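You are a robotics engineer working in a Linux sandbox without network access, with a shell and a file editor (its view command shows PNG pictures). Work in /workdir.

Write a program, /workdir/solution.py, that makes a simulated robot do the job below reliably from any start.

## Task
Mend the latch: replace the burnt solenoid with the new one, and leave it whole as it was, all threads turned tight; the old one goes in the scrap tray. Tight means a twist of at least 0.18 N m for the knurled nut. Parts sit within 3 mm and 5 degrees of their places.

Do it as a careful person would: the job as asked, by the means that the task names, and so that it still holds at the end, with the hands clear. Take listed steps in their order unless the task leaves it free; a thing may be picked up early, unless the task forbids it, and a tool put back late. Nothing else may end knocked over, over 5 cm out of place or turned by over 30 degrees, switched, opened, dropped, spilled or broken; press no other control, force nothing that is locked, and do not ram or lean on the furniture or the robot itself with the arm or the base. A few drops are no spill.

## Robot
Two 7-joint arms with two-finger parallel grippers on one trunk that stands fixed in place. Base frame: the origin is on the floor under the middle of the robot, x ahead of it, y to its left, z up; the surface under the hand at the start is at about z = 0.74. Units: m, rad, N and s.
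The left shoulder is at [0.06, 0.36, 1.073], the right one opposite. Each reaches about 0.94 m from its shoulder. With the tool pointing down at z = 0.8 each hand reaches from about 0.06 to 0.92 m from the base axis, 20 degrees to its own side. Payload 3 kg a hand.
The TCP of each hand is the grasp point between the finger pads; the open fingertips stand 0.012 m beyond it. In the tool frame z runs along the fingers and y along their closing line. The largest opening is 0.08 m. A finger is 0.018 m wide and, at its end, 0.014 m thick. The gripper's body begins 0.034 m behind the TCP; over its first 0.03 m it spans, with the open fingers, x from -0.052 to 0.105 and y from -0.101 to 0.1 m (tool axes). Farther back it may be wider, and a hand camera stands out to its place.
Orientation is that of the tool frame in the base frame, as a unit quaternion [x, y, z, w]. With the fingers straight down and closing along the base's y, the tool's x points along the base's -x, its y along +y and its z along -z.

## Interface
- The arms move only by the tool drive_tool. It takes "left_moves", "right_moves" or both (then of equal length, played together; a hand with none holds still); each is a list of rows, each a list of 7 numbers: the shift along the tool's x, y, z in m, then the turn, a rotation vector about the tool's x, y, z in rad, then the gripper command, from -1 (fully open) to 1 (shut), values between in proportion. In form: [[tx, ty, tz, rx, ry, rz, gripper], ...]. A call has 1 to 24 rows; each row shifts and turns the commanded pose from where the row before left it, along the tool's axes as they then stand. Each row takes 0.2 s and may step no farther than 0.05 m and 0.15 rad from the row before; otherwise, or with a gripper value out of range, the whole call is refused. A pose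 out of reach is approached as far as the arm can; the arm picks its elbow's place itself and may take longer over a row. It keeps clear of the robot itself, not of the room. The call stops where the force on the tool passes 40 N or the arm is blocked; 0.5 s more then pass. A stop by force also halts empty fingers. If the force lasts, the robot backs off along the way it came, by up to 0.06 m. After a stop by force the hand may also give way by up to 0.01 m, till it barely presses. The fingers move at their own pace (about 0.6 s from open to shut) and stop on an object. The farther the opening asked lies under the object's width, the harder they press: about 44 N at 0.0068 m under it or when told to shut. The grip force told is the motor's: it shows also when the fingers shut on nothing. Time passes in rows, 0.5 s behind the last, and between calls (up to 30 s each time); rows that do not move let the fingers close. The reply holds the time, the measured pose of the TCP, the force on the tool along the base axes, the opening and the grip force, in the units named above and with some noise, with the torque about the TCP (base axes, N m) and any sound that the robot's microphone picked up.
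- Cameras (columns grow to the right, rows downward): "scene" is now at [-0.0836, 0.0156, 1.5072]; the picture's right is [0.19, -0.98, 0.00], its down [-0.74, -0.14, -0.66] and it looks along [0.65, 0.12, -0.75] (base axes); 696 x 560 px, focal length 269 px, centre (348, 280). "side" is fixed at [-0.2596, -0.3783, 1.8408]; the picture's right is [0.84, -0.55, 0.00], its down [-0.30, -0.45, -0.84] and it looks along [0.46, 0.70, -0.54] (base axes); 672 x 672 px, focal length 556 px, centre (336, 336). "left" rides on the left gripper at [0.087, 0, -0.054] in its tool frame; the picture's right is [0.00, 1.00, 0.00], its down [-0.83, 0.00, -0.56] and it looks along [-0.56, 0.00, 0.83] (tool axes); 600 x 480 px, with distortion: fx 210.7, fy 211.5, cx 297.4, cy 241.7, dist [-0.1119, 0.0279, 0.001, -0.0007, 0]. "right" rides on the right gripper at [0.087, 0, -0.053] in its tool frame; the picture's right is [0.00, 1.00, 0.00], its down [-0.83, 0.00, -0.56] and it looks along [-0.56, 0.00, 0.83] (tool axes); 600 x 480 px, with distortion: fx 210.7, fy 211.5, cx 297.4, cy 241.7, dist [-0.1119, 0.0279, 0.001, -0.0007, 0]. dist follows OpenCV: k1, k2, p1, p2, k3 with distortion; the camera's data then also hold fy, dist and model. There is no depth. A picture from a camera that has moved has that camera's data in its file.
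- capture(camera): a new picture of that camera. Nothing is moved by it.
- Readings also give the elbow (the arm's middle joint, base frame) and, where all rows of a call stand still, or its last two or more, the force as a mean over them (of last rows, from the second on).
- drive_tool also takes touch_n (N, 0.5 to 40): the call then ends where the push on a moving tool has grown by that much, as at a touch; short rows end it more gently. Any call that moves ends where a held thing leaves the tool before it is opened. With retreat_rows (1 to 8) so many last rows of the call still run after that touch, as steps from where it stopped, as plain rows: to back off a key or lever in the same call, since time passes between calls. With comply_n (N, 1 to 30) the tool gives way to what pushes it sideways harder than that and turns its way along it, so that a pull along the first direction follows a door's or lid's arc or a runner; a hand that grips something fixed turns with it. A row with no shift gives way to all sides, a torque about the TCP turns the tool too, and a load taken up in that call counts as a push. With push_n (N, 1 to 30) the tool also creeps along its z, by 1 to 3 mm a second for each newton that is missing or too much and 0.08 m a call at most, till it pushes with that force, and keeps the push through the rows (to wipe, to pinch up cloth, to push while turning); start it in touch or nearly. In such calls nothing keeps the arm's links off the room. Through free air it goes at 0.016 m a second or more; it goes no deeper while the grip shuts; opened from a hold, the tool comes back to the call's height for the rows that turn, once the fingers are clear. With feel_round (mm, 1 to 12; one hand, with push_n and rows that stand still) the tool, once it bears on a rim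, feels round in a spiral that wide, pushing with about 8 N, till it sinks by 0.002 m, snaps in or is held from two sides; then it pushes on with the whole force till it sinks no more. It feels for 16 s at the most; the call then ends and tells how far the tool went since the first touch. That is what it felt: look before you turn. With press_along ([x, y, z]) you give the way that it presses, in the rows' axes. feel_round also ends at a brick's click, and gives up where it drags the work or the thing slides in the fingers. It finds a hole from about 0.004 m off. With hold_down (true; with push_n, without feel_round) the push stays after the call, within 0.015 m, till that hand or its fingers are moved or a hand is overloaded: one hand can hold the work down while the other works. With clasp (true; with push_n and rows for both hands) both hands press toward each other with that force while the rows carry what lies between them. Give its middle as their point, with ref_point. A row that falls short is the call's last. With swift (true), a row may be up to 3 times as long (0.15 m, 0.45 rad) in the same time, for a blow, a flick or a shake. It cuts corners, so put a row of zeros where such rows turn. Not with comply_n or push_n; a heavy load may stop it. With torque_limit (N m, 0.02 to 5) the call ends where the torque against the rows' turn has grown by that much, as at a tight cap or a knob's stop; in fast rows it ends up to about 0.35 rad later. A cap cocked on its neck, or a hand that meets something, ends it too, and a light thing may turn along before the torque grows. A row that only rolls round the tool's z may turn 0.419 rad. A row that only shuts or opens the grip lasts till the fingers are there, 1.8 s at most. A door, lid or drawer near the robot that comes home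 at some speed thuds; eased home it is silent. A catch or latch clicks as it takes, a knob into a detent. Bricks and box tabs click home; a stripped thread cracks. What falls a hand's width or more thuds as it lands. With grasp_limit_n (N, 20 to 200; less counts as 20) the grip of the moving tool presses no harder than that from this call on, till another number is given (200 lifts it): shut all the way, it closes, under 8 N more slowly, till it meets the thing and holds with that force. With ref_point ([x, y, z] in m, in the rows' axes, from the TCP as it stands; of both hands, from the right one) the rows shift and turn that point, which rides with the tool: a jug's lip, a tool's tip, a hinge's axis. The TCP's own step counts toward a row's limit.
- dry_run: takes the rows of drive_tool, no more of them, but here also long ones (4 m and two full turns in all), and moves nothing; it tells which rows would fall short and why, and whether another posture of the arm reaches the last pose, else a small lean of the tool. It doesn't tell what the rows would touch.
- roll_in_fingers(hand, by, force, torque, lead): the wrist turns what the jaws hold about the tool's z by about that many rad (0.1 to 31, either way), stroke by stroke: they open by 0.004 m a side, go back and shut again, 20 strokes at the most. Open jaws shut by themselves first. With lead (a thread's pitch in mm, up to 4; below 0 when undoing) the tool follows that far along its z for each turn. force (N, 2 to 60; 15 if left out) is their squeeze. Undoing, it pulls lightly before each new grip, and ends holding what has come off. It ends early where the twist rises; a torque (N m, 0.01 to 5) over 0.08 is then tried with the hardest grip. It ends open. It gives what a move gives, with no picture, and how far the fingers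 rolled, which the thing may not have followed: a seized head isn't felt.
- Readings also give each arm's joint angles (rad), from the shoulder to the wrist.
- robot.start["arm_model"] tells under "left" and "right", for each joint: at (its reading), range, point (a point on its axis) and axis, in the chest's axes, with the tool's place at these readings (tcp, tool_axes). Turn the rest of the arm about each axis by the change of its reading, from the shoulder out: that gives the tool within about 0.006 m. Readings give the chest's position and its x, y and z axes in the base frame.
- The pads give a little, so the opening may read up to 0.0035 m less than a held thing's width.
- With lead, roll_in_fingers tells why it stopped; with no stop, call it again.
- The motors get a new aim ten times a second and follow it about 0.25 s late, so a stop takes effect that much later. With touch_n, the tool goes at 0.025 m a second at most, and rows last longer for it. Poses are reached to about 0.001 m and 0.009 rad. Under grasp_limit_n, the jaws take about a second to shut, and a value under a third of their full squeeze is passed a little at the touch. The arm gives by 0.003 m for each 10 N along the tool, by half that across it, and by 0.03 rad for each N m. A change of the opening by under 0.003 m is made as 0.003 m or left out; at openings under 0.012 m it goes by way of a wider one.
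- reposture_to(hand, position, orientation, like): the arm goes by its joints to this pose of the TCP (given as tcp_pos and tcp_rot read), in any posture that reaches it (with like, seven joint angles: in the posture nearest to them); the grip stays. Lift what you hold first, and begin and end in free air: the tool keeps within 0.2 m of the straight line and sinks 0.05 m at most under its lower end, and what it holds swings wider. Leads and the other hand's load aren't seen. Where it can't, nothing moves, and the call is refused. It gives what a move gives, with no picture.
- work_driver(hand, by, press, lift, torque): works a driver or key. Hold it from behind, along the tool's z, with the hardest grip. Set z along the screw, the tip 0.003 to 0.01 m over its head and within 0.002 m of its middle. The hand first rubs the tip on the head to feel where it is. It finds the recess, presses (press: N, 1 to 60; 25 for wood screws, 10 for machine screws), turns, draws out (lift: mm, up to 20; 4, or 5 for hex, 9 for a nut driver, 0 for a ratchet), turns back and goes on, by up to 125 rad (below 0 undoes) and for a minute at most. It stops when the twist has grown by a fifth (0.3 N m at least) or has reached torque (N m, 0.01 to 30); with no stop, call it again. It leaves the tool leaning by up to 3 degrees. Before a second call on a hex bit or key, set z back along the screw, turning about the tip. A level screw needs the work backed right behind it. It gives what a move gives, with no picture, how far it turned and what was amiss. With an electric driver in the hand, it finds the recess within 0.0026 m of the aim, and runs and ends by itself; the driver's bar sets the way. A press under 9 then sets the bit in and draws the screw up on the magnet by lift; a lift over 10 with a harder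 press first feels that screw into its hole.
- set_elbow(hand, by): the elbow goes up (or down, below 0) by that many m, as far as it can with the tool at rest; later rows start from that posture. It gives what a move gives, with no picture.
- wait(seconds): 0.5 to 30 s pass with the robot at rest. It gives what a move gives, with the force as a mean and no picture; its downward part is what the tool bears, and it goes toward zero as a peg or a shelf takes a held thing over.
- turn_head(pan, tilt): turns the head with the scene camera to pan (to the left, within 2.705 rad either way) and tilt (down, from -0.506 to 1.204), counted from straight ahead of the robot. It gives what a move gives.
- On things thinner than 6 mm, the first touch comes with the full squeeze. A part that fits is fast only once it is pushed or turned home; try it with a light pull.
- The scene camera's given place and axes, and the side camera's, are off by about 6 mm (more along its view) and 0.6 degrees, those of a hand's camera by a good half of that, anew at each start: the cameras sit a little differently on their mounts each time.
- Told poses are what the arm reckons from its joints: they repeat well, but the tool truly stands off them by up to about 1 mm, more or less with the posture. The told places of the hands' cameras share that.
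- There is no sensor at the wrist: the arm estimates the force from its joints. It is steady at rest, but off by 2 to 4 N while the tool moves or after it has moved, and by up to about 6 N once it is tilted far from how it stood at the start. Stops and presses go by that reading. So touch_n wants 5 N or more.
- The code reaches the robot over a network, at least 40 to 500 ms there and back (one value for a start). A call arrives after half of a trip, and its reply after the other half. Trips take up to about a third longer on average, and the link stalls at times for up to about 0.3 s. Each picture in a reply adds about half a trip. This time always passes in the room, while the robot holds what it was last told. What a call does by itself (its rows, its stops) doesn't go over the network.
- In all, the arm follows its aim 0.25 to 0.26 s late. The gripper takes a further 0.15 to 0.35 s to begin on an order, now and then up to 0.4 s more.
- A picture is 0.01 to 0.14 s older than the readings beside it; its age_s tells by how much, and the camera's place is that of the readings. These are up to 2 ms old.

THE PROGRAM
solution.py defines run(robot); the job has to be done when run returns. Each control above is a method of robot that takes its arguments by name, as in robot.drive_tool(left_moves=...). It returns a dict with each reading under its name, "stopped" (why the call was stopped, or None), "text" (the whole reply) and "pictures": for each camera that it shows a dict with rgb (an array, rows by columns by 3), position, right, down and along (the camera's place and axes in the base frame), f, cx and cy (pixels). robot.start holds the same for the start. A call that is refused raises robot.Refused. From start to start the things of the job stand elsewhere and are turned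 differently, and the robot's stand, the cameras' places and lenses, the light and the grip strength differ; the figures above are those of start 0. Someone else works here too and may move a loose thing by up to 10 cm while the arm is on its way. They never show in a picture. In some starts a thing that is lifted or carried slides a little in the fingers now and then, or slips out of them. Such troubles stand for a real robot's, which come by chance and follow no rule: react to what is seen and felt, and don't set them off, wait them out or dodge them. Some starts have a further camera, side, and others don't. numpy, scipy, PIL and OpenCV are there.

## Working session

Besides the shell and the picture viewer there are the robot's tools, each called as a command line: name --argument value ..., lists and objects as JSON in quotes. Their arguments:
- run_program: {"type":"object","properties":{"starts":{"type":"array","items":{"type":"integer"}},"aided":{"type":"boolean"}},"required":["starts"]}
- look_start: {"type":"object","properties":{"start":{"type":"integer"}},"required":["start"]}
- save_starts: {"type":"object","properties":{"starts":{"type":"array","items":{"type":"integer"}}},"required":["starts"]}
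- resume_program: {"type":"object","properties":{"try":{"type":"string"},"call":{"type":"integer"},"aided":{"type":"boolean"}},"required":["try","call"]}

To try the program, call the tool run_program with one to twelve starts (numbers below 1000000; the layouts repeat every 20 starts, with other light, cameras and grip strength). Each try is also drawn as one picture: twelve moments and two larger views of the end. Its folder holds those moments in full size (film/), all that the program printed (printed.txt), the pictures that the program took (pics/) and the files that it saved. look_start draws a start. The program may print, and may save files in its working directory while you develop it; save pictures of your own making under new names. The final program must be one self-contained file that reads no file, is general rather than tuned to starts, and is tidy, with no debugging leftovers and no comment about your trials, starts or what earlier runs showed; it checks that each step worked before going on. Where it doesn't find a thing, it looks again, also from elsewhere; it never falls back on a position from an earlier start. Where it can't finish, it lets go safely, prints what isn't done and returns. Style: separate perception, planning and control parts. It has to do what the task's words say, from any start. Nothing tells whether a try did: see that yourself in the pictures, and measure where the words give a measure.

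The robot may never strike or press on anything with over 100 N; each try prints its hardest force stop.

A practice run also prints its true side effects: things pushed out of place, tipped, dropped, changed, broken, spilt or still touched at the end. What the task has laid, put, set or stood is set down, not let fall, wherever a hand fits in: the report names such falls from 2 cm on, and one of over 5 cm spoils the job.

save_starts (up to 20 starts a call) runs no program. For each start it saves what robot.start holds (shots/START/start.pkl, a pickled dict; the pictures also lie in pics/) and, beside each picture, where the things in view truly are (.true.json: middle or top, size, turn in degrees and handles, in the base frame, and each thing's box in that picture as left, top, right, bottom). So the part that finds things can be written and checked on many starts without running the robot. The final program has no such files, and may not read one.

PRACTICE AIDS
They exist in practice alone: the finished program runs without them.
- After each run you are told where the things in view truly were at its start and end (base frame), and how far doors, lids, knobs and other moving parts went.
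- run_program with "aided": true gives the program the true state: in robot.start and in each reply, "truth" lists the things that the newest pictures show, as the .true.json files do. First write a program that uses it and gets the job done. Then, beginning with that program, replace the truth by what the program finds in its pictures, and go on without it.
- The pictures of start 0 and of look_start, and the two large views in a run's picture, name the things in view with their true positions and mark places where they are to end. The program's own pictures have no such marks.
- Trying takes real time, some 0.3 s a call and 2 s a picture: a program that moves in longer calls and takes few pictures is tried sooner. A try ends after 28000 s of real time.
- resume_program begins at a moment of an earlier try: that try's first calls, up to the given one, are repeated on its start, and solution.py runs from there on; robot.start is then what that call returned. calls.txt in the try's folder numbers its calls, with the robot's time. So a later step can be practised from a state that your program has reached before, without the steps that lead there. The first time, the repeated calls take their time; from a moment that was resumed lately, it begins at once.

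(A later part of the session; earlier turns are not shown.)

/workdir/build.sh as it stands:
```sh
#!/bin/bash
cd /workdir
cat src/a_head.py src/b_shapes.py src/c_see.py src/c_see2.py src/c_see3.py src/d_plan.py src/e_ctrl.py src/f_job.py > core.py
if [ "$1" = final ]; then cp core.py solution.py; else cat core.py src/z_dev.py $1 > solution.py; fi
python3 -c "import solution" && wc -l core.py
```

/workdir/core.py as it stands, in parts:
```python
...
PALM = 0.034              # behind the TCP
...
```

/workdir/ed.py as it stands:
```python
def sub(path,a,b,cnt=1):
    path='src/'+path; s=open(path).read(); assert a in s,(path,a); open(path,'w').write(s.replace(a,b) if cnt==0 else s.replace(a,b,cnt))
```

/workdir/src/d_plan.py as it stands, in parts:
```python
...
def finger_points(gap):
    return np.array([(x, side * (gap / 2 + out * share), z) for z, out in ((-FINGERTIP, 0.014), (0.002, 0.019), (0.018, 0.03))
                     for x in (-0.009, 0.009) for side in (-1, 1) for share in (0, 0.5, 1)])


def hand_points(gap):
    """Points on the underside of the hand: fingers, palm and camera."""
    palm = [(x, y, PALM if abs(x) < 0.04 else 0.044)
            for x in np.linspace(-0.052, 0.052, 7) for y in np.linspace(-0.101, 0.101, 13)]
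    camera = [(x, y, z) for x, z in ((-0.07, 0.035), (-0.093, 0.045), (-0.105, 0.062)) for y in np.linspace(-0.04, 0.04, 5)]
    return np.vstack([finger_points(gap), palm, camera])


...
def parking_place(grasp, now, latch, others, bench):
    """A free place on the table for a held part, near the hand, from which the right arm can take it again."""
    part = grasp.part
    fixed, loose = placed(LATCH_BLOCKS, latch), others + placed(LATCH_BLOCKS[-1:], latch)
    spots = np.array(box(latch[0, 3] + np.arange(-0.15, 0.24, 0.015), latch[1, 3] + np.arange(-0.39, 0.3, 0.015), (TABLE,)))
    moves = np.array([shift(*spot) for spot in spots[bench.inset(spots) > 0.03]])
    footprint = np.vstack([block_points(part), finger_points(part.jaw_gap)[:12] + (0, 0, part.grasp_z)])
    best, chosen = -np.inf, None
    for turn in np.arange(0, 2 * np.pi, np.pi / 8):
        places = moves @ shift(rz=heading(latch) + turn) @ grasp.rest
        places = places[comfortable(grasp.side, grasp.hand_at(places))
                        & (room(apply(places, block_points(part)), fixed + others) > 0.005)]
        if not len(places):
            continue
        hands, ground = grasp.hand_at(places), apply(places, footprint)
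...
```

```bash
cd /workdir && python3 lv.py 028 113 303 318 vjf | cut -c1-230; python3 lv.py 028 113 462 490 vj | cut -c1-230; grep "TRUTH" runs/028_start113/log.txt | head -1 | cut -c1-400;  cat tmp/t40a.txt
```

```text
#303 r 2 [0.5274,-0.167,0.7944] [0.4,-29.8,89.9] F [0.7,0.2,-0.6] Tz -0.01 o 0.0759 0.0 [-0.8,0.8,0.9,2.4,-0.5,0.2,-1.1] 
#304 r 13 T8.0 [0.527,-0.166,0.7569] [0.4,-29.7,90.0] F [0.2,-0.7,-0.9] Tz 0.03 o 0.0759 0.1 [-0.7,0.9,0.8,2.4,-0.5,0.2,-1.1] 
#305 r 1 G [0.527,-0.166,0.757] [0.4,-29.8,89.6] F [1.8,-0.6,-0.6] Tz 0.11 o 0.0507 41.3 [-0.7,0.9,0.8,2.4,-0.5,0.2,-1.1] 
 TRUTH {'solenoi': ([0.527,-0.159,0.752],0,90)}
#306 r 2 [0.5273,-0.166,0.767] [0.3,-29.8,89.6] F [-0.2,0.5,-2.5] Tz -0.18 o 0.0507 41.0 [-0.7,0.9,0.8,2.4,-0.5,0.2,-1.1] 
 TRUTH {'solenoi': ([0.527,-0.159,0.762],0,90)}
 parking_place [527.6,-173.6,741][-5,0,157.5]
>> set_down
#307 r 14 T15.0 [0.528,-0.1704,0.7979] [0.6,55.0,67.6] F [2.4,0.8,-2.2] Tz -0.12 o 0.0507 41.1 [0.4,0.8,0.2,1.7,-0.6,1.6,-0.3] 
 TRUTH {'solenoi': ([0.526,-0.174,0.79],-23,5)}
#308 r 19 T8.0 [0.529,-0.1695,0.783] [0.4,54.7,67.3] F [1.9,0.3,-0.5] Tz -0.11 o 0.0507 40.2 [0.4,0.8,0.2,1.7,-0.6,1.6,-0.3] TOUCH
 TRUTH {'solenoi': ([0.527,-0.173,0.776],-23,6),'latch c': ([0.617,-0.053,0.756],-113,0)}
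!! install the new solenoid did not come to rest where it should
>> let_go
#309 r 1 [0.529,-0.1695,0.783] [0.6,54.8,67.6] F [1.7,0.5,-1.3] Tz -0.09 o 0.0507 41.5 [0.4,0.8,0.2,1.7,-0.6,1.6,-0.3] 
 TRUTH {'solenoi': ([0.527,-0.173,0.776],-23,5)}
#310 r 4 [0.529,-0.1697,0.7978] [0.7,54.9,67.7] F [3.0,1.3,-2.5] Tz -0.19 o 0.0507 41.1 [0.4,0.8,0.2,1.7,-0.6,1.6,-0.3] 
 TRUTH {'solenoi': ([0.527,-0.174,0.79],-23,5)}
 TRUTH {'solenoi': ([0.527,-0.174,0.79],-22,5)}
 in_fingers SLID [14.4,0,-14][-60,0,90] -> [14.3,-4.7,-12.1][-64.9,0,90.1]
#312 r 4 [0.5288,-0.1699,0.8129] [0.5,54.9,67.7] F [0.3,0.1,-3.1] Tz -0.02 o 0.0507 40.5 [0.4,0.8,0.2,1.7,-0.6,1.6,-0.3] 
 TRUTH {'solenoi': ([0.527,-0.174,0.805],-23,5)}
 in_fingers same
#314 r 13 T8.0 [0.5293,-0.1698,0.782] [0.6,54.6,67.8] F [-0.3,1.1,0.7] Tz 0.07 o 0.0507 41.3 [0.4,0.8,0.2,1.7,-0.6,1.6,-0.3] TOUCH
 TRUTH {'solenoi': ([0.527,-0.174,0.774],-22,6),'latch c': ([0.618,-0.051,0.756],-112,0)}
#315 r 1 [0.5294,-0.1698,0.7822] [0.1,54.9,67.4] F [-0.2,0.3,1.1] Tz 0.12 o 0.0627 0.0 [0.4,0.8,0.2,1.7,-0.6,1.6,-0.3] 
 TRUTH {'solenoi': ([0.533,-0.145,0.752],-16,90)}
#316 r 6 [0.5295,-0.1694,0.8499] [0.1,54.9,67.5] F [0.7,1.9,-1.5] Tz -0.05 o 0.0627 0.0 [0.4,0.7,0.3,1.7,-0.6,1.7,-0.3] 
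>> install new solenoid
>> locate new solenoid
#317 r 1 [0.5295,-0.1691,0.8501] [0.2,55.0,67.5] F [0.8,2.2,-1.0] Tz -0.07 o 0.0798 0.2 [0.4,0.7,0.3,1.7,-0.6,1.7,-0.3] 
#318 r 13 [0.5312,-0.172,0.8503] [-0.0,25.0,139.7] F [-0.2,-0.1,0.5] Tz -0.09 o 0.0798 0.0 [0.1,0.3,0.3,2.4,-1.1,0.5,-1.1] 
#462 l 2 [0.6191,-0.0172,0.9054] [-0.5,-54.8,-112.4] o 0.0675 0.1 [2.7,-1.0,-2.1,1.7,0.2,0.8,-1.8] 
#463 l 23 T8.0 [0.6184,-0.0175,0.8376] [-0.4,-54.8,-112.5] o 0.0675 0.0 [2.7,-1.2,-2.2,1.7,0.1,0.7,-1.8] 
#464 l 1 G [0.6184,-0.0175,0.8377] [-0.5,-54.8,-112.4] o 0.0515 41.3 [2.7,-1.2,-2.2,1.7,0.1,0.7,-1.8] 
 TRUTH {'latch c': ([0.616,-0.023,0.808],-178,90)}
#465 l 2 [0.6193,-0.0174,0.8474] [-0.5,-54.8,-112.4] o 0.0515 40.7 [2.7,-1.1,-2.2,1.7,0.1,0.8,-1.8] 
 TRUTH {'latch c': ([0.616,-0.023,0.818],-168,90)}
 parking_place [611.4,-62.4,740][0,0,67.5]
>> set_down
#466 l 14 T15.0 [0.6087,-0.0589,0.8341] [-0.3,-1.9,-112.8] o 0.0515 41.1 [2.9,-1.6,-1.6,1.5,-1.6,1.5,-0.7] left hand out of reach, approached as far as the arm can:row 9 (row 9: joint 1 at its end (1 is at the shoulde 
 TRUTH {'latch c': ([0.616,-0.042,0.811],-113,143)}
!! install the left hand fell short
>> let_go
#467 l 1 [0.6085,-0.0593,0.8343] [-0.3,-1.9,-112.8] o 0.0515 41.2 [2.9,-1.6,-1.6,1.5,-1.6,1.5,-0.7] 
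 TRUTH {'latch c': ([0.615,-0.042,0.812],-113,143)}
#468 l 4 [0.6082,-0.0592,0.8496] [-0.3,-2.0,-112.8] o 0.0515 40.8 [2.9,-1.6,-1.6,1.5,-1.5,1.5,-0.7] 
 TRUTH {'latch c': ([0.615,-0.042,0.827],-113,143)}
 in_fingers SLID [-10.5,0,-34.9][0,35,180] -> [-15.4,0,-34.9][0,35,180]
 parking_place [611.4,-62.4,740][0,0,67.5]
>> set_down
#470 l 5 T15.0 [0.6081,-0.0593,0.8495] [-0.3,-2.0,-112.8] o 0.0515 40.5 [2.9,-1.6,-1.6,1.5,-1.5,1.5,-0.7] left hand out of reach, approached as far as the arm can:row 1 (row 1: joint 1 at its end (1 is at the shoulde 
#471 l 4 [0.6082,-0.0596,0.8644] [-0.3,-1.9,-112.8] o 0.0515 40.8 [2.9,-1.5,-1.6,1.5,-1.5,1.5,-0.7] 
 TRUTH {'latch c': ([0.615,-0.042,0.842],-113,143)}
 in_fingers same
 parking_place [611.4,-62.4,740][0,0,67.5]
>> set_down
#473 l 6 T15.0 [0.6082,-0.0595,0.8643] [-0.3,-2.0,-112.8] o 0.0515 41.6 [2.9,-1.5,-1.6,1.5,-1.5,1.5,-0.7] left hand out of reach, approached as far as the arm can:row 1 (row 1: joint 1 at its end (1 is at the shoulde 
#474 l 21 T8.0 [0.6081,-0.0592,0.8156] [-0.2,-1.8,-112.7] o 0.0515 40.8 [2.9,-1.7,-1.6,1.5,-1.7,1.5,-0.7] TOUCH
 TRUTH {'latch c': ([0.615,-0.042,0.793],-113,144)}
#475 l 1 [0.6079,-0.0593,0.8157] [-0.2,-1.8,-112.7] o 0.0636 0.0 [2.9,-1.7,-1.6,1.5,-1.7,1.5,-0.7] 
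 TRUTH {'latch c': ([0.611,-0.05,0.756],-113,180)}
#476 l 3 [0.6078,-0.0588,0.8498] [-0.2,-1.8,-112.7] o 0.0636 0.0 [2.9,-1.6,-1.6,1.5,-1.6,1.5,-0.7] 
>> install cover
>> locate cover
#477 l 16 [0.3585,0.399,1.0795] [-0.2,-0.2,0.2] o 0.0636 0.2 [1.1,-1.5,-0.9,2.7,-0.9,1.8,0.8] 
#478 repos l [0.3602,0.4,1.0799] [0.0,-0.1,0.0] o 0.0636 0.1 [0.2,-0.8,-0.3,2.8,-0.2,1.2,0.1] 
#479 r 14 [0.6179,-0.0369,0.8919] [0.1,-0.1,-60.1] o 0.0801 0.0 [0.5,0.5,0.1,1.8,-0.0,0.8,1.6] 
#481 r 5 [0.6177,-0.0372,0.8923] [-0.1,-0.2,30.3] o 0.0801 0.1 [0.2,0.5,0.3,1.8,-0.2,0.8,0.1] 
#483 r 5 [0.6176,-0.0374,0.8921] [0.1,-0.1,120.2] o 0.0801 0.1 [-0.0,0.6,0.6,1.8,-0.4,0.8,-1.3] 
#485 r 5 [0.6177,-0.0371,0.892] [-0.1,0.3,-149.8] o 0.0801 0.1 [-0.2,0.7,0.8,1.8,-0.7,0.9,-2.7] 
 find cover [610.4,-50.4,772][-180,0,-113.4]
>> pick cover
 righting_grasp right [-28.8,0,-8.7][180,-35,-0] w0.052 g0.068 False rest [-16,0,68][180,-90,0]
#487 r 1 [0.6178,-0.037,0.8921] [-0.2,0.3,-150.1] o 0.068 0.1 [-0.2,0.7,0.8,1.8,-0.7,0.9,-2.7] 
#488 r 24 [0.6217,-0.0233,0.8029] [-0.1,34.7,66.6] o 0.068 0.1 [0.5,1.0,0.2,1.1,-0.5,1.6,-0.4] 
#489 r 2 [0.6218,-0.0247,0.8018] [-0.4,35.2,66.4] o 0.068 0.0 [0.5,1.1,0.2,1.1,-0.5,1.6,-0.4] 
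#490 r 2 [0.6218,-0.0247,0.8017] [0.3,35.4,66.8] o 0.068 0.1 [0.5,1.1,0.2,1.1,-0.5,1.6,-0.4] 
      TRUTH {'solenoi': ([0.462, -0.208, 0.752], 60.0, 0), 'latch c': ([0.498, 0.051, 0.769], -90.0, 0), 'knurled': ([0.498, 0.051, 0.793], -90.0, 0), 'scrap t': ([0.508, 0.24, 0.752], -4.0, 0)}
```

```bash
cd /workdir && python3 - <<'EOF'
from ed import sub
sub('d_plan.py','for x in (-0.009, 0.009) for side in (-1, 1)','for x in (-0.009, 0, 0.009) for side in (-1, 1)')
sub('d_plan.py','finger_points(part.jaw_gap)[:12]','finger_points(part.jaw_gap)[:18]')
sub('d_plan.py','''    """Points on the underside of the hand: fingers, palm and camera."""
    palm = [(x, y, PALM if abs(x) < 0.04 else 0.044)
            for x in np.linspace(-0.052, 0.052, 7) for y in np.linspace(-0.101, 0.101, 13)]
    camera = [(x, y, z) for x, z in ((-0.07, 0.035), (-0.093, 0.045), (-0.105, 0.062)) for y in np.linspace(-0.04, 0.04, 5)]
''','''    """Points on the underside and the flanks of the hand: fingers, palm and camera."""
    section = [(x, PALM) for x in np.linspace(-0.035, 0.035, 5)] + [(x, z) for x in (-0.052, 0.052) for z in (0.044, 0.065, 0.09)]
    palm = [(x, y, z) for x, z in section for y in np.linspace(-0.101, 0.101, 13)]
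    camera = [(x, y, z) for x, z in ((-0.07, 0.035), (-0.093, 0.045), (-0.105, 0.062), (-0.105, 0.09))
              for y in np.linspace(-0.04, 0.04, 5)]
''')
EOF
./build.sh; cat tmp/t40a.txt; cat t37.py; OMP_NUM_THREADS=1 timeout 500 python3 t37.py 5 400 | tail -20
```

```text
1822 core.py
028 112 425 burnt solenoid was False now False d None off 65.72985603228118
# planning Monte Carlo: does any lying part get to a direct grasp?
from dbg import *
import glob,re,sys,time
rng=np.random.default_rng(int(sys.argv[1])); body=lambda b:(Solid(b[0],b[1],1.0),b[2])
scenes=[]
for d in sorted(glob.glob('runs/02[45]_start*')):
    S=pickle.load(open(d+'/studies.pkl','rb'))[0]; t=open(d+'/log.txt').read()
    bench=Bench.__new__(Bench); bench.edges=S['edges']; bench.leaflet=body(S['leaflet'][0]); bench.heaps=[body(b) for b in S['heaps']]
    latch=S['around'][0][2]; 
    if latch[1,0]<0: latch=latch@shift(rz=np.pi)
    P=[pp(eval(a),eval(b)) for a,b in re.findall(r'parking_place (\[.*?\])(\[.*?\])',t)]
    tray=pp(*map(eval,re.search(r'fit red .*-> (\[.*?\])(\[.*?\])',t).groups()))
    scenes.append((d[5:],bench,latch,P[0],P[1],tray))
t0=time.time(); res=[]
while time.time()-t0<float(sys.argv[2]):
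    name,bench,latch,nut,cover,tray=scenes[rng.integers(len(scenes))]
    part=[NEW,NEW,NUT,NUT,COVER][rng.integers(5)]
    others=[(block(TRAY),tray)]+bench.heaps+([(block(NUT),nut)] if part is not NUT else [])+([(block(COVER),cover)] if part is NEW else [(block(COVER),latch@SEAT[COVER])] if part is NUT else [])
    rot=[shift(rx=np.pi/2),shift(rx=-np.pi/2),shift(rx=np.pi),shift(ry=-np.pi/2),np.eye(4)][rng.integers(5)]
    pose=shift(rz=rng.uniform(0,7))@rot; xy=latch[:2,3]+rng.normal(0,1,2)*(0.09,0.13)
    pose=shift(*xy,TABLE-part.lowest(pose))@pose
    bodies=placed(LATCH_BLOCKS,latch)+others
    if room(apply(pose,block_points(part)),bodies+[bench.leaflet])<0.001 or bench.inset(pose[:3,3])<0.02: continue
    sur=Surroundings(bodies,bench.leaflet,[]); goal=latch@SEAT[part]
    if part is NUT: goal=with_wrist('right',goal,STROKE/2)
    seq=''; p0=pose
    for k in range(7):
        if part is NUT: pose=part.turned(pose,rz=np.arctan2(pose[2,1],pose[2,0]))
        g=(stands(pose) and proper_grasp(part,pose,'right',[goal],sur)) or righting_grasp(part,pose,'right',sur)
        if not g: seq+='X'; break
        if g.direct: seq+='D'; break
        seq+=g.side[0]+str(tips_needed(part,g.rest))
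        try: pose=levelled(part,parking_place(g,g.hand_at(pose),latch,others,bench))
        except Trouble: seq+='P'; break
    res.append(seq)
    if seq[-1]!='D' or len(seq)>7: print(name,part.name,ps(p0),seq,flush=True)
print(len(res),sum(r[-1]=='D' for r in res),np.bincount([len(r)//2 for r in res]))
025_start18 nut [432.01 231.71 756.  ] [180.     0.    33.46] l2l1l0r0D
025_start2 nut [403.92 276.99 756.  ] [180.     0.   156.82] l2r1r0r0D
024_start14 nut [516.98  82.99 756.  ] [ 180.      0.   -175.04] r2r1r0r0D
024_start7 nut [442.83 110.26 752.5 ] [ 90.     0.   154.94] X
99 98 [12 19 46 19  3]
```

```bash
cd /workdir && ./build.sh && tail -3 solution.py
```

```text
1822 core.py
    try: _run(p)
    except Exception: import sys; sys.stdout.write(_tb.format_exc()[-1500:])
    finally: _pk.dump((robot.start,_LOG),open('log.pkl','wb')); _pk.dump(_STUDIES,open('studies.pkl','wb'))
```

run_program --starts '[200,201,202,203,204,205,206,207,208,209,210,211]'

```text
start 200: the program ran to its end; ended at 521 s after 256 calls; force stops 0; side effects: none; picture: runs/029_start200/film.png
truly, at the start (base frame, m): solenoid middle [0.657, 0.021, 0.752], turned -125.0 degrees; latch cover middle [0.548, 0.051, 0.769], turned -90.0 degrees; knurled nut middle [0.548, 0.051, 0.793], turned -90.0 degrees; scrap tray top [0.577, 0.231, 0.744], turned -4.0 degrees; scrap tray middle [0.577, 0.231, 0.752], turned -4.0 degrees; orange t-shirt middle [0.547, -0.456, 0.763], its own corners (two of the hem, then the upper outer ends) [[0.458, -0.476, 0.742], [0.528, -0.535, 0.755], [0.602, -0.544, 0.751], [0.512, -0.355, 0.741]], the middle of its top edge [0.654, -0.489, 0.754], 24% lying open; leaflet middle [0.946, -0.013, 0.873], turned -91.0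 degrees
truly, at the end (base frame, m): solenoid middle [0.548, 0.019, 0.765], turned -90.0 degrees; latch cover middle [0.548, 0.052, 0.769], turned -90.0 degrees; knurled nut middle [0.548, 0.051, 0.793], turned 103.0 degrees; burnt solenoid middle [0.576, 0.236, 0.756], turned -59.0 degrees; scrap tray top [0.577, 0.231, 0.744], turned -4.0 degrees; orange t-shirt middle [0.547, -0.456, 0.763], its own corners (two of the hem, then the upper outer ends) [[0.458, -0.476, 0.742], [0.528, -0.535, 0.755], [0.602, -0.544, 0.751], [0.512, -0.355, 0.741]], the middle of its top edge [0.654, -0.489, 0.754], 24% lying open; scrap tray middle [0.577, 0.231, 0.752], turned -4.0 degrees
The latch is mended, and the burnt solenoid lies in the scrap tray.

start 201: the program ran to its end; ended at 519 s after 261 calls; force stops 0; side effects: none; picture: runs/029_start201/film.png
truly, at the start (base frame, m): solenoid middle [0.485, -0.136, 0.752], turned 149.0 degrees; latch cover middle [0.398, -0.099, 0.769], turned -90.0 degrees; knurled nut middle [0.398, -0.099, 0.793], turned -90.0 degrees; scrap tray top [0.302, -0.103, 0.744], turned -80.0 degrees; leaflet middle [0.755, -0.195, 0.873], turned -102.0 degrees; orange t-shirt middle [0.397, -0.606, 0.763], its own corners (two of the hem, then the upper outer ends) [[0.308, -0.626, 0.742], [0.378, -0.685, 0.755], [0.452, -0.694, 0.751], [0.362, -0.505, 0.741]], the middle of its top edge [0.504, -0.639, 0.754], 24% lying open; scrap tray middle [0.302, -0.103, 0.752], turned -80.0 degrees
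truly, at the end (base frame, m): solenoid middle [0.398, -0.131, 0.765], turned -90.0 degrees; latch cover middle [0.399, -0.099, 0.769], turned -90.0 degrees; knurled nut middle [0.398, -0.099, 0.793], turned 138.0 degrees; burnt solenoid middle [0.289, -0.1, 0.756], turned -25.0 degrees; scrap tray top [0.3, -0.103, 0.744], turned -80.0 degrees; orange t-shirt middle [0.397, -0.606, 0.763], its own corners (two of the hem, then the upper outer ends) [[0.308, -0.626, 0.742], [0.378, -0.685, 0.755], [0.452, -0.694, 0.751], [0.362, -0.505, 0.741]], the middle of its top edge [0.504, -0.639, 0.754], 24% lying open
The latch is mended, and the burnt solenoid lies in the scrap tray.

start 202: the program ran to its end; ended at 492 s after 257 calls; force stops 0; side effects: none; picture: runs/029_start202/film.png
truly, at the start (base frame, m): solenoid middle [0.468, -0.105, 0.752], turned 164.0 degrees; latch cover middle [0.398, 0.051, 0.769], turned -90.0 degrees; knurled nut middle [0.398, 0.051, 0.793], turned -90.0 degrees; scrap tray top [0.377, 0.203, 0.744], turned 14.0 degrees; leaflet middle [0.678, -0.055, 0.873], turned -71.0 degrees; scrap tray middle [0.377, 0.203, 0.752], turned 14.0 degrees
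truly, at the end (base frame, m): latch cover middle [0.398, 0.051, 0.769], turned -90.0 degrees; knurled nut middle [0.398, 0.051, 0.793], turned 163.0 degrees; burnt solenoid middle [0.371, 0.209, 0.756], turned -41.0 degrees; scrap tray top [0.377, 0.203, 0.744], turned 14.0 degrees; orange t-shirt middle [0.397, -0.456, 0.763], its own corners (two of the hem, then the upper outer ends) [[0.308, -0.476, 0.742], [0.378, -0.535, 0.755], [0.452, -0.544, 0.751], [0.362, -0.355, 0.741]], the middle of its top edge [0.504, -0.489, 0.754], 24% lying open; scrap tray middle [0.377, 0.203, 0.752], turned 14.0 degrees
The latch is mended, and the burnt solenoid lies in the scrap tray.

start 203: the program ran to its end; ended at 584 s after 289 calls; force stops 0; side effects: none; picture: runs/029_start203/film.png
truly, at the start (base frame, m): solenoid middle [0.387, -0.186, 0.752], turned 102.0 degrees; latch cover middle [0.398, 0.051, 0.769], turned -90.0 degrees; knurled nut middle [0.398, 0.051, 0.793], turned -90.0 degrees; scrap tray top [0.522, 0.1, 0.744], turned 23.0 degrees; scrap tray middle [0.522, 0.1, 0.752], turned 23.0 degrees; leaflet middle [0.804, 0.018, 0.873], turned -95.0 degrees; orange t-shirt middle [0.397, -0.456, 0.763], its own corners (two of the hem, then the upper outer ends) [[0.308, -0.476, 0.742], [0.378, -0.535, 0.755], [0.452, -0.544, 0.751], [0.362, -0.355, 0.741]], the middle of its top edge [0.504, -0.489, 0.754], 24% lying open
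truly, at the end (base frame, m): solenoid middle [0.398, 0.019, 0.765], turned -90.0 degrees; latch cover middle [0.397, 0.051, 0.769], turned -90.0 degrees; knurled nut middle [0.398, 0.051, 0.793], turned 158.0 degrees; burnt solenoid middle [0.523, 0.107, 0.756], turned -103.0 degrees; scrap tray top [0.522, 0.1, 0.744], turned 23.0 degrees; orange t-shirt middle [0.397, -0.456, 0.763], its own corners (two of the hem, then the upper outer ends) [[0.308, -0.476, 0.742], [0.378, -0.535, 0.755], [0.452, -0.544, 0.751], [0.362, -0.355, 0.741]], the middle of its top edge [0.504, -0.489, 0.754], 24% lying open
The latch is mended, and the burnt solenoid lies in the scrap tray.

start 204: the program ran to its end; ended at 476 s after 260 calls; force stops 0; side effects: none; picture: runs/029_start204/film.png
truly, at the start (base frame, m): solenoid middle [0.595, -0.216, 0.752], turned -165.0 degrees; latch cover middle [0.498, 0.001, 0.769], turned -90.0 degrees; knurled nut middle [0.498, 0.001, 0.793], turned -90.0 degrees; scrap tray top [0.508, 0.159, 0.744], turned -6.0 degrees; leaflet middle [0.774, 0.021, 0.873], turned -80.0 degrees; scrap tray middle [0.508, 0.159, 0.752], turned -6.0 degrees; orange t-shirt middle [0.497, -0.506, 0.763], its own corners (two of the hem, then the upper outer ends) [[0.408, -0.526, 0.742], [0.478, -0.585, 0.755], [0.552, -0.594, 0.751], [0.462, -0.405, 0.741]], the middle of its top edge [0.604, -0.539, 0.754], 24% lying open
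truly, at the end (base frame, m): solenoid middle [0.498, -0.031, 0.765], turned -89.0 degrees; latch cover middle [0.498, 0.001, 0.769], turned -90.0 degrees; knurled nut middle [0.498, 0.001, 0.793], turned 124.0 degrees; burnt solenoid middle [0.506, 0.16, 0.756], turned -61.0 degrees; scrap tray top [0.508, 0.159, 0.744], turned -6.0 degrees; orange t-shirt middle [0.497, -0.506, 0.763], its own corners (two of the hem, then the upper outer ends) [[0.408, -0.526, 0.742], [0.478, -0.585, 0.755], [0.552, -0.594, 0.751], [0.462, -0.405, 0.741]], the middle of its top edge [0.604, -0.539, 0.754], 24% lying open; scrap tray middle [0.508, 0.159, 0.752], turned -6.0 degrees
The latch is mended, and the burnt solenoid lies in the scrap tray.

start 205: the program ran to its end; ended at 585 s after 303 calls; force stops 0; side effects: none; picture: runs/029_start205/film.png
truly, at the start (base frame, m): solenoid middle [0.408, -0.209, 0.752], turned 124.0 degrees; latch cover middle [0.398, -0.049, 0.769], turned -90.0 degrees; knurled nut middle [0.398, -0.049, 0.793], turned -90.0 degrees; scrap tray top [0.429, 0.112, 0.744], turned 18.0 degrees; scrap tray middle [0.429, 0.112, 0.752], turned 18.0 degrees; orange t-shirt middle [0.397, -0.556, 0.763], its own corners (two of the hem, then the upper outer ends) [[0.308, -0.576, 0.742], [0.378, -0.635, 0.755], [0.452, -0.644, 0.751], [0.362, -0.455, 0.741]], the middle of its top edge [0.504, -0.589, 0.754], 24% lying open; leaflet middle [0.77, -0.099, 0.873], turned -74.0 degrees
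truly, at the end (base frame, m): solenoid middle [0.398, -0.081, 0.765], turned -90.0 degrees; latch cover middle [0.398, -0.049, 0.769], turned -90.0 degrees; knurled nut middle [0.398, -0.049, 0.793], turned 136.0 degrees; burnt solenoid middle [0.423, 0.116, 0.756], turned -37.0 degrees; scrap tray top [0.429, 0.112, 0.744], turned 18.0 degrees; orange t-shirt middle [0.397, -0.556, 0.763], its own corners (two of the hem, then the upper outer ends) [[0.308, -0.576, 0.742], [0.378, -0.635, 0.755], [0.452, -0.644, 0.751], [0.362, -0.455, 0.741]], the middle of its top edge [0.504, -0.589, 0.754], 24% lying open; scrap tray middle [0.429, 0.112, 0.752], turned 18.0 degrees
the right hand was stopped on its way (stopped in row 4 (right hand): the held thing left the tool; the commanded pose is now the measured one); trying again
The latch is mended, and the burnt solenoid lies in the scrap tray.

start 206: the program ran to its end; ended at 578 s after 255 calls; force stops 0; side effects: none; picture: runs/029_start206/film.png
truly, at the start (base frame, m): solenoid middle [0.374, -0.065, 0.752], turned -28.0 degrees; latch cover middle [0.448, -0.049, 0.769], turned -90.0 degrees; knurled nut middle [0.448, -0.049, 0.793], turned -90.0 degrees; scrap tray top [0.434, 0.143, 0.744], turned -14.0 degrees; scrap tray middle [0.434, 0.143, 0.752], turned -14.0 degrees; orange t-shirt middle [0.447, -0.556, 0.763], its own corners (two of the hem, then the upper outer ends) [[0.358, -0.576, 0.742], [0.428, -0.635, 0.755], [0.502, -0.644, 0.751], [0.412, -0.455, 0.741]], the middle of its top edge [0.554, -0.589, 0.754], 24% lying open; leaflet middle [0.848, -0.118, 0.873], turned -98.0 degrees
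truly, at the end (base frame, m): solenoid middle [0.448, -0.081, 0.765], turned -90.0 degrees; latch cover middle [0.448, -0.048, 0.769], turned -90.0 degrees; knurled nut middle [0.448, -0.049, 0.793], turned 127.0 degrees; burnt solenoid middle [0.432, 0.148, 0.756], turned -69.0 degrees; scrap tray top [0.434, 0.143, 0.744], turned -14.0 degrees; orange t-shirt middle [0.447, -0.556, 0.763], its own corners (two of the hem, then the upper outer ends) [[0.358, -0.576, 0.742], [0.428, -0.635, 0.755], [0.502, -0.644, 0.751], [0.412, -0.455, 0.741]], the middle of its top edge [0.554, -0.589, 0.754], 24% lying open; scrap tray middle [0.434, 0.143, 0.752], turned -14.0 degrees
The latch is mended, and the burnt solenoid lies in the scrap tray.

start 207: the program ran to its end; ended at 486 s after 255 calls; force stops 0; side effects: none; picture: runs/029_start207/film.png
truly, at the start (base frame, m): solenoid middle [0.598, -0.005, 0.752], turned -117.0 degrees; latch cover middle [0.498, 0.101, 0.769], turned -90.0 degrees; knurled nut middle [0.498, 0.101, 0.793], turned -90.0 degrees; scrap tray top [0.532, 0.273, 0.744], turned 1.0 degrees; leaflet middle [0.839, 0.02, 0.873], turned -79.0 degrees; scrap tray middle [0.532, 0.273, 0.752], turned 1.0 degrees; orange t-shirt middle [0.497, -0.406, 0.763], its own corners (two of the hem, then the upper outer ends) [[0.408, -0.426, 0.742], [0.478, -0.485, 0.755], [0.552, -0.494, 0.751], [0.462, -0.305, 0.741]], the middle of its top edge [0.604, -0.439, 0.754], 24% lying open
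truly, at the end (base frame, m): solenoid middle [0.498, 0.069, 0.765], turned -90.0 degrees; latch cover middle [0.498, 0.101, 0.769], turned -90.0 degrees; knurled nut middle [0.498, 0.101, 0.793], turned 141.0 degrees; burnt solenoid middle [0.531, 0.279, 0.756], turned -54.0 degrees; scrap tray top [0.532, 0.273, 0.744], turned 1.0 degrees; orange t-shirt middle [0.497, -0.406, 0.763], its own corners (two of the hem, then the upper outer ends) [[0.408, -0.426, 0.742], [0.478, -0.485, 0.755], [0.552, -0.494, 0.751], [0.462, -0.305, 0.741]], the middle of its top edge [0.604, -0.439, 0.754], 24% lying open; scrap tray middle [0.532, 0.273, 0.752], turned 1.0 degrees
The latch is mended, and the burnt solenoid lies in the scrap tray.

start 208: the program ran to its end; ended at 530 s after 283 calls; force stops 0; side effects: none; picture: runs/029_start208/film.png
truly, at the start (base frame, m): solenoid middle [0.38, -0.258, 0.752], turned 87.0 degrees; latch cover middle [0.398, -0.049, 0.769], turned -90.0 degrees; knurled nut middle [0.398, -0.049, 0.793], turned -90.0 degrees; scrap tray top [0.403, 0.142, 0.744], turned 5.0 degrees; leaflet middle [0.749, -0.074, 0.873], turned -73.0 degrees; orange t-shirt middle [0.397, -0.556, 0.763], its own corners (two of the hem, then the upper outer ends) [[0.308, -0.576, 0.742], [0.378, -0.635, 0.755], [0.452, -0.644, 0.751], [0.362, -0.455, 0.741]], the middle of its top edge [0.504, -0.589, 0.754], 24% lying open; scrap tray middle [0.403, 0.142, 0.752], turned 5.0 degrees
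truly, at the end (base frame, m): latch cover middle [0.398, -0.048, 0.769], turned -90.0 degrees; knurled nut middle [0.398, -0.049, 0.793], turned 135.0 degrees; burnt solenoid middle [0.401, 0.149, 0.756], turned -48.0 degrees; scrap tray top [0.403, 0.142, 0.744], turned 5.0 degrees; orange t-shirt middle [0.397, -0.556, 0.763], its own corners (two of the hem, then the upper outer ends) [[0.308, -0.576, 0.742], [0.378, -0.635, 0.755], [0.452, -0.644, 0.751], [0.362, -0.455, 0.741]], the middle of its top edge [0.504, -0.589, 0.754], 24% lying open; scrap tray middle [0.403, 0.142, 0.752], turned 5.0 degrees
The latch is mended, and the burnt solenoid lies in the scrap tray.

start 209: the program ran to its end; ended at 508 s after 266 calls; force stops 0; side effects: none; picture: runs/029_start209/film.png
truly, at the start (base frame, m): solenoid middle [0.578, 0.034, 0.752], turned 26.0 degrees; latch cover middle [0.498, 0.001, 0.769], turned -90.0 degrees; knurled nut middle [0.498, 0.001, 0.793], turned -90.0 degrees; scrap tray top [0.477, 0.168, 0.744], turned -14.0 degrees; leaflet middle [0.781, -0.051, 0.873], turned -106.0 degrees; scrap tray middle [0.477, 0.168, 0.752], turned -14.0 degrees; orange t-shirt middle [0.497, -0.506, 0.763], its own corners (two of the hem, then the upper outer ends) [[0.408, -0.526, 0.742], [0.478, -0.585, 0.755], [0.552, -0.594, 0.751], [0.462, -0.405, 0.741]], the middle of its top edge [0.604, -0.539, 0.754], 24% lying open
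truly, at the end (base frame, m): solenoid middle [0.498, -0.031, 0.765], turned -90.0 degrees; latch cover middle [0.498, 0.001, 0.769], turned -90.0 degrees; knurled nut middle [0.498, 0.001, 0.793], turned 128.0 degrees; burnt solenoid middle [0.475, 0.174, 0.756], turned -70.0 degrees; scrap tray top [0.477, 0.168, 0.744], turned -14.0 degrees; orange t-shirt middle [0.497, -0.506, 0.763], its own corners (two of the hem, then the upper outer ends) [[0.408, -0.526, 0.742], [0.478, -0.585, 0.755], [0.552, -0.594, 0.751], [0.462, -0.405, 0.741]], the middle of its top edge [0.604, -0.539, 0.754], 24% lying open; scrap tray middle [0.477, 0.168, 0.752], turned -14.0 degrees
The latch is mended, and the burnt solenoid lies in the scrap tray.

start 210: the program ran to its end; ended at 517 s after 240 calls; force stops 0; side effects: none; picture: runs/029_start210/film.png
truly, at the start (base frame, m): solenoid middle [0.489, -0.016, 0.752], turned 37.0 degrees; latch cover middle [0.398, 0.001, 0.769], turned -90.0 degrees; knurled nut middle [0.398, 0.001, 0.793], turned -90.0 degrees; scrap tray top [0.415, 0.188, 0.744], turned -13.0 degrees; leaflet middle [0.747, -0.114, 0.873], turned -82.0 degrees; scrap tray middle [0.415, 0.188, 0.752], turned -13.0 degrees
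truly, at the end (base frame, m): solenoid middle [0.398, -0.032, 0.765], turned -90.0 degrees; latch cover middle [0.504, -0.15, 0.756], turned -112.0 degrees; knurled nut middle [0.385, -0.149, 0.748], turned -179.0 degrees; burnt solenoid middle [0.411, 0.192, 0.756], turned -68.0 degrees; scrap tray top [0.415, 0.188, 0.744], turned -13.0 degrees; leaflet middle [0.747, -0.114, 0.873], turned -82.0 degrees; scrap tray middle [0.415, 0.188, 0.752], turned -13.0 degrees; orange t-shirt middle [0.397, -0.506, 0.763], its own corners (two of the hem, then the upper outer ends) [[0.308, -0.526, 0.742], [0.378, -0.585, 0.755], [0.452, -0.594, 0.751], [0.362, -0.405, 0.741]], the middle of its top edge [0.504, -0.539, 0.754], 24% lying open
the cover has been moved; trying again
the cover has been moved; trying again
the cover has been moved; trying again
the cover has been moved; trying again
the cover has been moved; trying again
the cover has been moved; trying again
the cover has been moved; trying again
the cover has been moved; giving up
Stopped: the cover has been moved. Not done: put the cover back; turn the nut tight; take the hands away.

start 211: the program ran to its end; ended at 686 s after 359 calls; force stops 0; side effects: none; picture: runs/029_start211/film.png
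truly, at the start (base frame, m): solenoid middle [0.33, -0.002, 0.752], turned 58.0 degrees; latch cover middle [0.398, 0.001, 0.769], turned -90.0 degrees; knurled nut middle [0.398, 0.001, 0.793], turned -90.0 degrees; scrap tray top [0.343, 0.176, 0.744], turned -32.0 degrees; leaflet middle [0.667, -0.016, 0.873], turned -74.0 degrees; scrap tray middle [0.343, 0.176, 0.752], turned -32.0 degrees
truly, at the end (base frame, m): solenoid middle [0.398, -0.031, 0.765], turned -90.0 degrees; latch cover middle [0.398, 0.001, 0.769], turned -90.0 degrees; knurled nut middle [0.398, 0.001, 0.793], turned 158.0 degrees; burnt solenoid middle [0.341, 0.182, 0.756], turned -87.0 degrees; scrap tray top [0.343, 0.176, 0.744], turned -32.0 degrees; orange t-shirt middle [0.397, -0.506, 0.763], its own corners (two of the hem, then the upper outer ends) [[0.308, -0.526, 0.742], [0.378, -0.585, 0.755], [0.452, -0.594, 0.751], [0.362, -0.405, 0.741]], the middle of its top edge [0.504, -0.539, 0.754], 24% lying open; scrap tray middle [0.343, 0.176, 0.752], turned -32.0 degrees
the nut has been moved; trying again
the nut has been moved; trying again
The latch is mended, and the burnt solenoid lies in the scrap tray.
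```

```bash
cd /workdir; cat tmp/t40a.txt; python3 lv.py 029 210 140 175 vp | cut -c1-200 | head -70; echo; python3 lv.py 029 211 0 400 p | grep -B8 "has been moved" | cut -c1-200
```

```text
028 112 425 burnt solenoid was False now False d None off 65.72985603228118
028 112 studies 45
028 113 studies 31
028 114 studies 11
028 115 studies 17
028 116 studies 24
028 117 studies 10
028 118 119 cover was False now [440.49 -30.07 761.17] [-13.58  -5.    88.23] d 1.4948727795350039 off 6.707064021782449
028 118 135 cover was False now [440.03 -30.12 760.92] [-12.23  -4.91  88.31] d 1.5302038091675725 off 7.867653005169101
028 118 143 cover was False now [461.9  -30.35 775.4 ] [ 99.18   1.63 -93.49] d 8.885050718258867 off 215.43125059200716
028 118 181 cover was False now [439.91 -30.08 760.98] [-12.45  -4.79  88.29] d 1.6981824651900623 off 22.04184447052649
028 118 190 cover was False now [461.3  -30.61 775.03] [ 98.48   1.93 -94.  ] d 8.373954319364397 off 215.43125059200716
028 118 219 cover was False now [439.9  -30.12 761.18] [-12.3   -4.76  88.33] d 1.7542998722793062 off 32.02789552224655
028 118 227 cover was False now [457.9  -30.15 773.82] [101.27   3.01 -97.03] d 7.455716619379402 off 210.59574287140097
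028 118 243 cover was False now [440.62 -29.98 761.34] [-14.05  -4.98  88.23] d 1.541448858576526 off 6.707064021782449
028 118 259 cover was False now [440.45 -30.13 761.46] [-14.06  -4.8   88.36] d 1.763255692662828 off 7.867653005169101
028 118 267 cover was False now [461.72 -30.07 774.81] [ 95.36   1.51 -92.61] d 8.432018620679592 off 215.43125059200716
028 118 295 cover was False now [439.84 -30.07 760.93] [-12.35  -4.88  88.27] d 1.7169822219341064 off 17.373633693928493
028 118 304 cover was False now [461.6  -30.25 774.58] [ 95.03   1.57 -92.69] d 8.328294952271147 off 215.43125059200716
028 118 342 cover was False now [440.2  -30.04 761.25] [-12.73  -4.85  88.36] d 1.5984222666858579 off 1.8025906643857303
028 118 350 cover was False now [433.41 -30.16 792.57] [168.68  -4.87  88.25] d 2.6758109809040693 off 210.59574287140097
028 118 366 cover was False now [440.4  -29.93 761.2 ] [-13.92  -5.09  88.29] d 1.6416500003415233 off 6.707064021782449
028 118 382 cover was False now [440.17 -30.04 761.21] [-13.1   -4.86  88.33] d 1.6884394805976324 off 7.867653005169101
028 118 390 cover was False now [448.86 -29.5  785.99] [128.     5.14 -91.97] d 3.300538775453952 off 215.43125059200716
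028 118 415 cover was False now [439.79 -30.01 760.92] [-12.54  -4.85  88.33] d 1.798416662028949 off 22.04184447052649
028 118 424 cover was False now [449.19 -29.56 786.49] [128.19   5.12 -91.93] d 3.119688501428801 off 215.43125059200716
028 118 461 cover was False now [440.36 -30.04 761.07] [-13.11  -4.72  88.34] d 1.454634055732554 off 1.8897706390446412
028 118 477 cover was False now [440.18 -30.15 761.25] [-12.79  -4.87  88.37] d 1.6522652082297846 off 7.091997893809791
028 118 493 cover was False now [440.21 -29.79 761.11] [-13.21  -5.16  88.24] d 1.61422831831666 off 6.707064021782449
028 118 509 cover was False now [440.17 -30.03 761.3 ] [-13.35  -4.74  88.39] d 1.7679860784242203 off 17.05494988859095
028 118 517 cover was False now [461.52 -30.12 775.46] [100.58   1.69 -93.48] d 8.777920001577607 off 215.43125059200716
028 118 546 cover was False now [440.2  -30.09 761.34] [-13.49  -4.8   88.33] d 1.809147302609681 off 12.524837554646245
028 118 555 cover was False now [461.86 -30.14 775.21] [ 98.98   1.29 -93.28] d 8.914482558183844 off 215.43125059200716
028 118 579 cover was False now [439.63 -30.09 760.76] [-11.89  -4.79  88.3 ] d 1.764697987109305 off 32.02789552224655
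028 118 587 cover was False now [433.4  -30.06 792.54] [168.81  -4.72  88.24] d 2.7412460029468377 off 212.96853129886753
028 118 603 cover was False now [440.45 -30.05 761.13] [-13.54  -5.    88.22] d 1.502014046770865 off 6.707064021782449
028 118 studies 45
028 119 studies 24
#140 r 4 T12 [0.3982,-0.0369,0.7813] [0.1,0.1,89.8] o 0.0235 35.2 TOUCH
#141 r 4 {'push_n': 9,'feel_round': 3} [0.3983,-0.0382,0.7773] [-0.3,0.6,90.2] o 0.0235 34.8 stopped in row 4 (right hand): it sank and bears again, or is held fro
#142 r 1 [0.3983,-0.0383,0.7773] [-0.3,0.6,90.2] o 0.0423 0.1 
#143 r 2 [0.3983,-0.0381,0.805] [-0.3,0.6,90.2] o 0.0423 0.1 
>> locate new solenoid
#144 r 1 [0.3983,-0.038,0.8048] [-0.3,0.6,90.2] o 0.0801 0.0 
#145 r 18 [0.3986,-0.0371,0.8402] [-0.0,-0.1,-136.5] o 0.0801 0.1 
#147 r 5 [0.399,-0.037,0.8402] [0.3,0.1,133.7] o 0.0801 0.1 
#149 r 5 [0.3991,-0.0368,0.8403] [-0.1,0.1,43.5] o 0.0801 0.1 
#151 r 5 [0.3995,-0.0366,0.8404] [0.0,0.3,-46.5] o 0.0801 0.0 
 spots [[0.399,-0.037,0.77]]
 rough_pose [ 0.399 -0.037 0.77 ] 0.95
 fitted [399.2,-38.1,754.4][0,0,91.6] -> [399.1,-37.4,754][-0,0.4,89.4] sup 0.98
 fitted [401.4,-38.2,754.6][-10.7,0.7,91.6] -> [399.1,-37.4,754][-0.2,0.4,89.4] sup 0.98
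 find new solenoid [399.1,-37.4,754][-0,0.4,89.4]
>> install cover
>> locate cover
#153 r 6 [0.5041,-0.1497,0.855] [-0.3,-0.0,-64.6] o 0.0801 0.0 
#155 r 5 [0.5046,-0.149,0.8545] [-0.4,-0.0,25.4] o 0.0801 0.1 
#157 r 5 [0.5041,-0.1488,0.8544] [-0.2,0.3,115.6] o 0.0801 0.0 
#159 r 5 [0.5043,-0.1499,0.8544] [0.1,0.1,-154.3] o 0.0801 0.0 
 spots [[0.509,-0.139,0.76]]
 rough_pose [ 0.509 -0.139 0.76 ] 0.76
 fitted [504.4,-144.3,776.4][180,0,67.2] -> [504.7,-149.7,740.4][-0.3,-0.1,67.2] sup 0.80
 fitted [501.3,-143.2,776.1][168.1,-0.4,67.2] -> [498.4,-147.1,776.2][155.4,-0.1,67.2] sup 0.62
 find cover [504.7,-149.7,740][0,0,67.2]
>> pick cover
 proper_grasp right [0,0,-18][0,0,0] w0.052 g0.08 True rest [0,0,0][0,0,0]
#161 r 19 [0.5044,-0.1495,0.7986] [0.1,-0.2,67.2] o 0.0801 0.0 
 fit green [504.7,-149.7,740][0,0,67.2] -> [506.6,-145.3,740][0,0,67.2] sup 0.74
 colour_share cover 0.94
 fit green [506.1,-146.3,740][0,0,67.5] -> [506.6,-145.3,740][0,0,67.2] sup 0.74
!! install the cover has been moved
>> let_go
#163 r 5 [0.5036,-0.1495,0.8499] [0.1,-0.2,67.3] o 0.0801 0.0 
>> install cover
>> locate cover
#164 r 18 [0.5064,-0.145,0.8547] [-0.0,-0.2,-64.2] o 0.0801 0.0 
#166 r 5 [0.5065,-0.1452,0.8549] [-0.1,0.0,25.8] o 0.0801 0.1 
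#168 r 5 [0.5068,-0.1453,0.8547] [0.2,0.3,115.7] o 0.0801 0.1 
#170 r 5 [0.5067,-0.1446,0.8549] [0.0,0.0,-154.2] o 0.0801 0.1 
 spots [[0.512,-0.135,0.76]]
 rough_pose [ 0.512 -0.135 0.76 ] 0.74
 fitted [502.6,-149,774.6][180,0,65.2] -> [504.7,-149.7,740.2][-0.2,-0.1,67.2] sup 0.81
 fitted [500.9,-148.3,774.5][173.4,-0.4,65.2] -> [504.7,-149.7,740.2][-0.2,-0.1,67.2] sup 0.81
 find cover [504.6,-149.7,740][0,0,67.2]
>> pick cover
 proper_grasp right [0,0,-18][0,0,0] w0.052 g0.08 True rest [0,0,0][0,0,0]
#172 r 19 [0.5041,-0.1498,0.7992] [0.2,0.0,67.3] o 0.0801 0.0 
 fit green [504.6,-149.7,740][0,0,67.2] -> [506.2,-145,740][0,0,67.2] sup 0.74
 colour_share cover 0.94
 fit green [505.6,-146.1,740][0,0,67.5] -> [506.2,-145,740][0,0,67.2] sup 0.74
!! install the cover has been moved
>> let_go
#174 r 5 [0.5038,-0.1502,0.8497] [0.1,-0.1,67.4] o 0.0801 0.0 
>> install cover
>> locate cover
#175 r 18 [0.5053,-0.145,0.8553] [0.1,-0.2,-64.4] o 0.0801 0.1 

>> pick nut
 proper_grasp right [0,0,-14.5][0,0,-30] w0.026 g0.042 True rest [0,0,0][0,0,0]
#191 r 1 [0.4727,-0.0738,0.8194] [0.2,-0.0,-55.0] o 0.0417 0.1 
#192 r 16 [0.4726,-0.0741,0.7986] [-0.2,-0.3,71.2] o 0.0417 0.1 
#193 r 15 [0.4728,-0.0738,0.7822] [-0.1,0.3,173.7] o 0.0417 0.2 
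 fit black [472.7,-74.5,740][0,0,143.5] -> [474.4,-75.1,740][0,0,143.5] sup 0.50
 fit black [325.9,214,740][0,0,0] -> [323.1,217.6,740][0,0,0] sup 0.58
 colour_share nut 0.60
!! refit_nut the nut has been moved
--
 proper_grasp right [0,0,-14.5][0,0,-60] w0.026 g0.042 True rest [0,0,0][0,0,0]
#242 r 1 [0.4732,-0.0771,0.822] [0.1,0.1,-145.7] o 0.0417 0.1 
#243 r 7 [0.4728,-0.0743,0.7839] [0.0,0.1,-178.7] o 0.0417 0.1 
 fit black [472.8,-74.4,740][0,0,121.3] -> [472.4,-74.7,740][0,0,121.3] sup 0.69
 colour_share nut 0.89
 fit black [317.9,221.5,740][0,0,0] -> [323.9,214.4,740][0,0,0] sup 0.80
 colour_share nut 0.75
 fit black [428.6,-113,740][0,0,0] -> [428.6,-113,740][0,0,0] sup 0.00
!! refit_nut the nut has been moved
```

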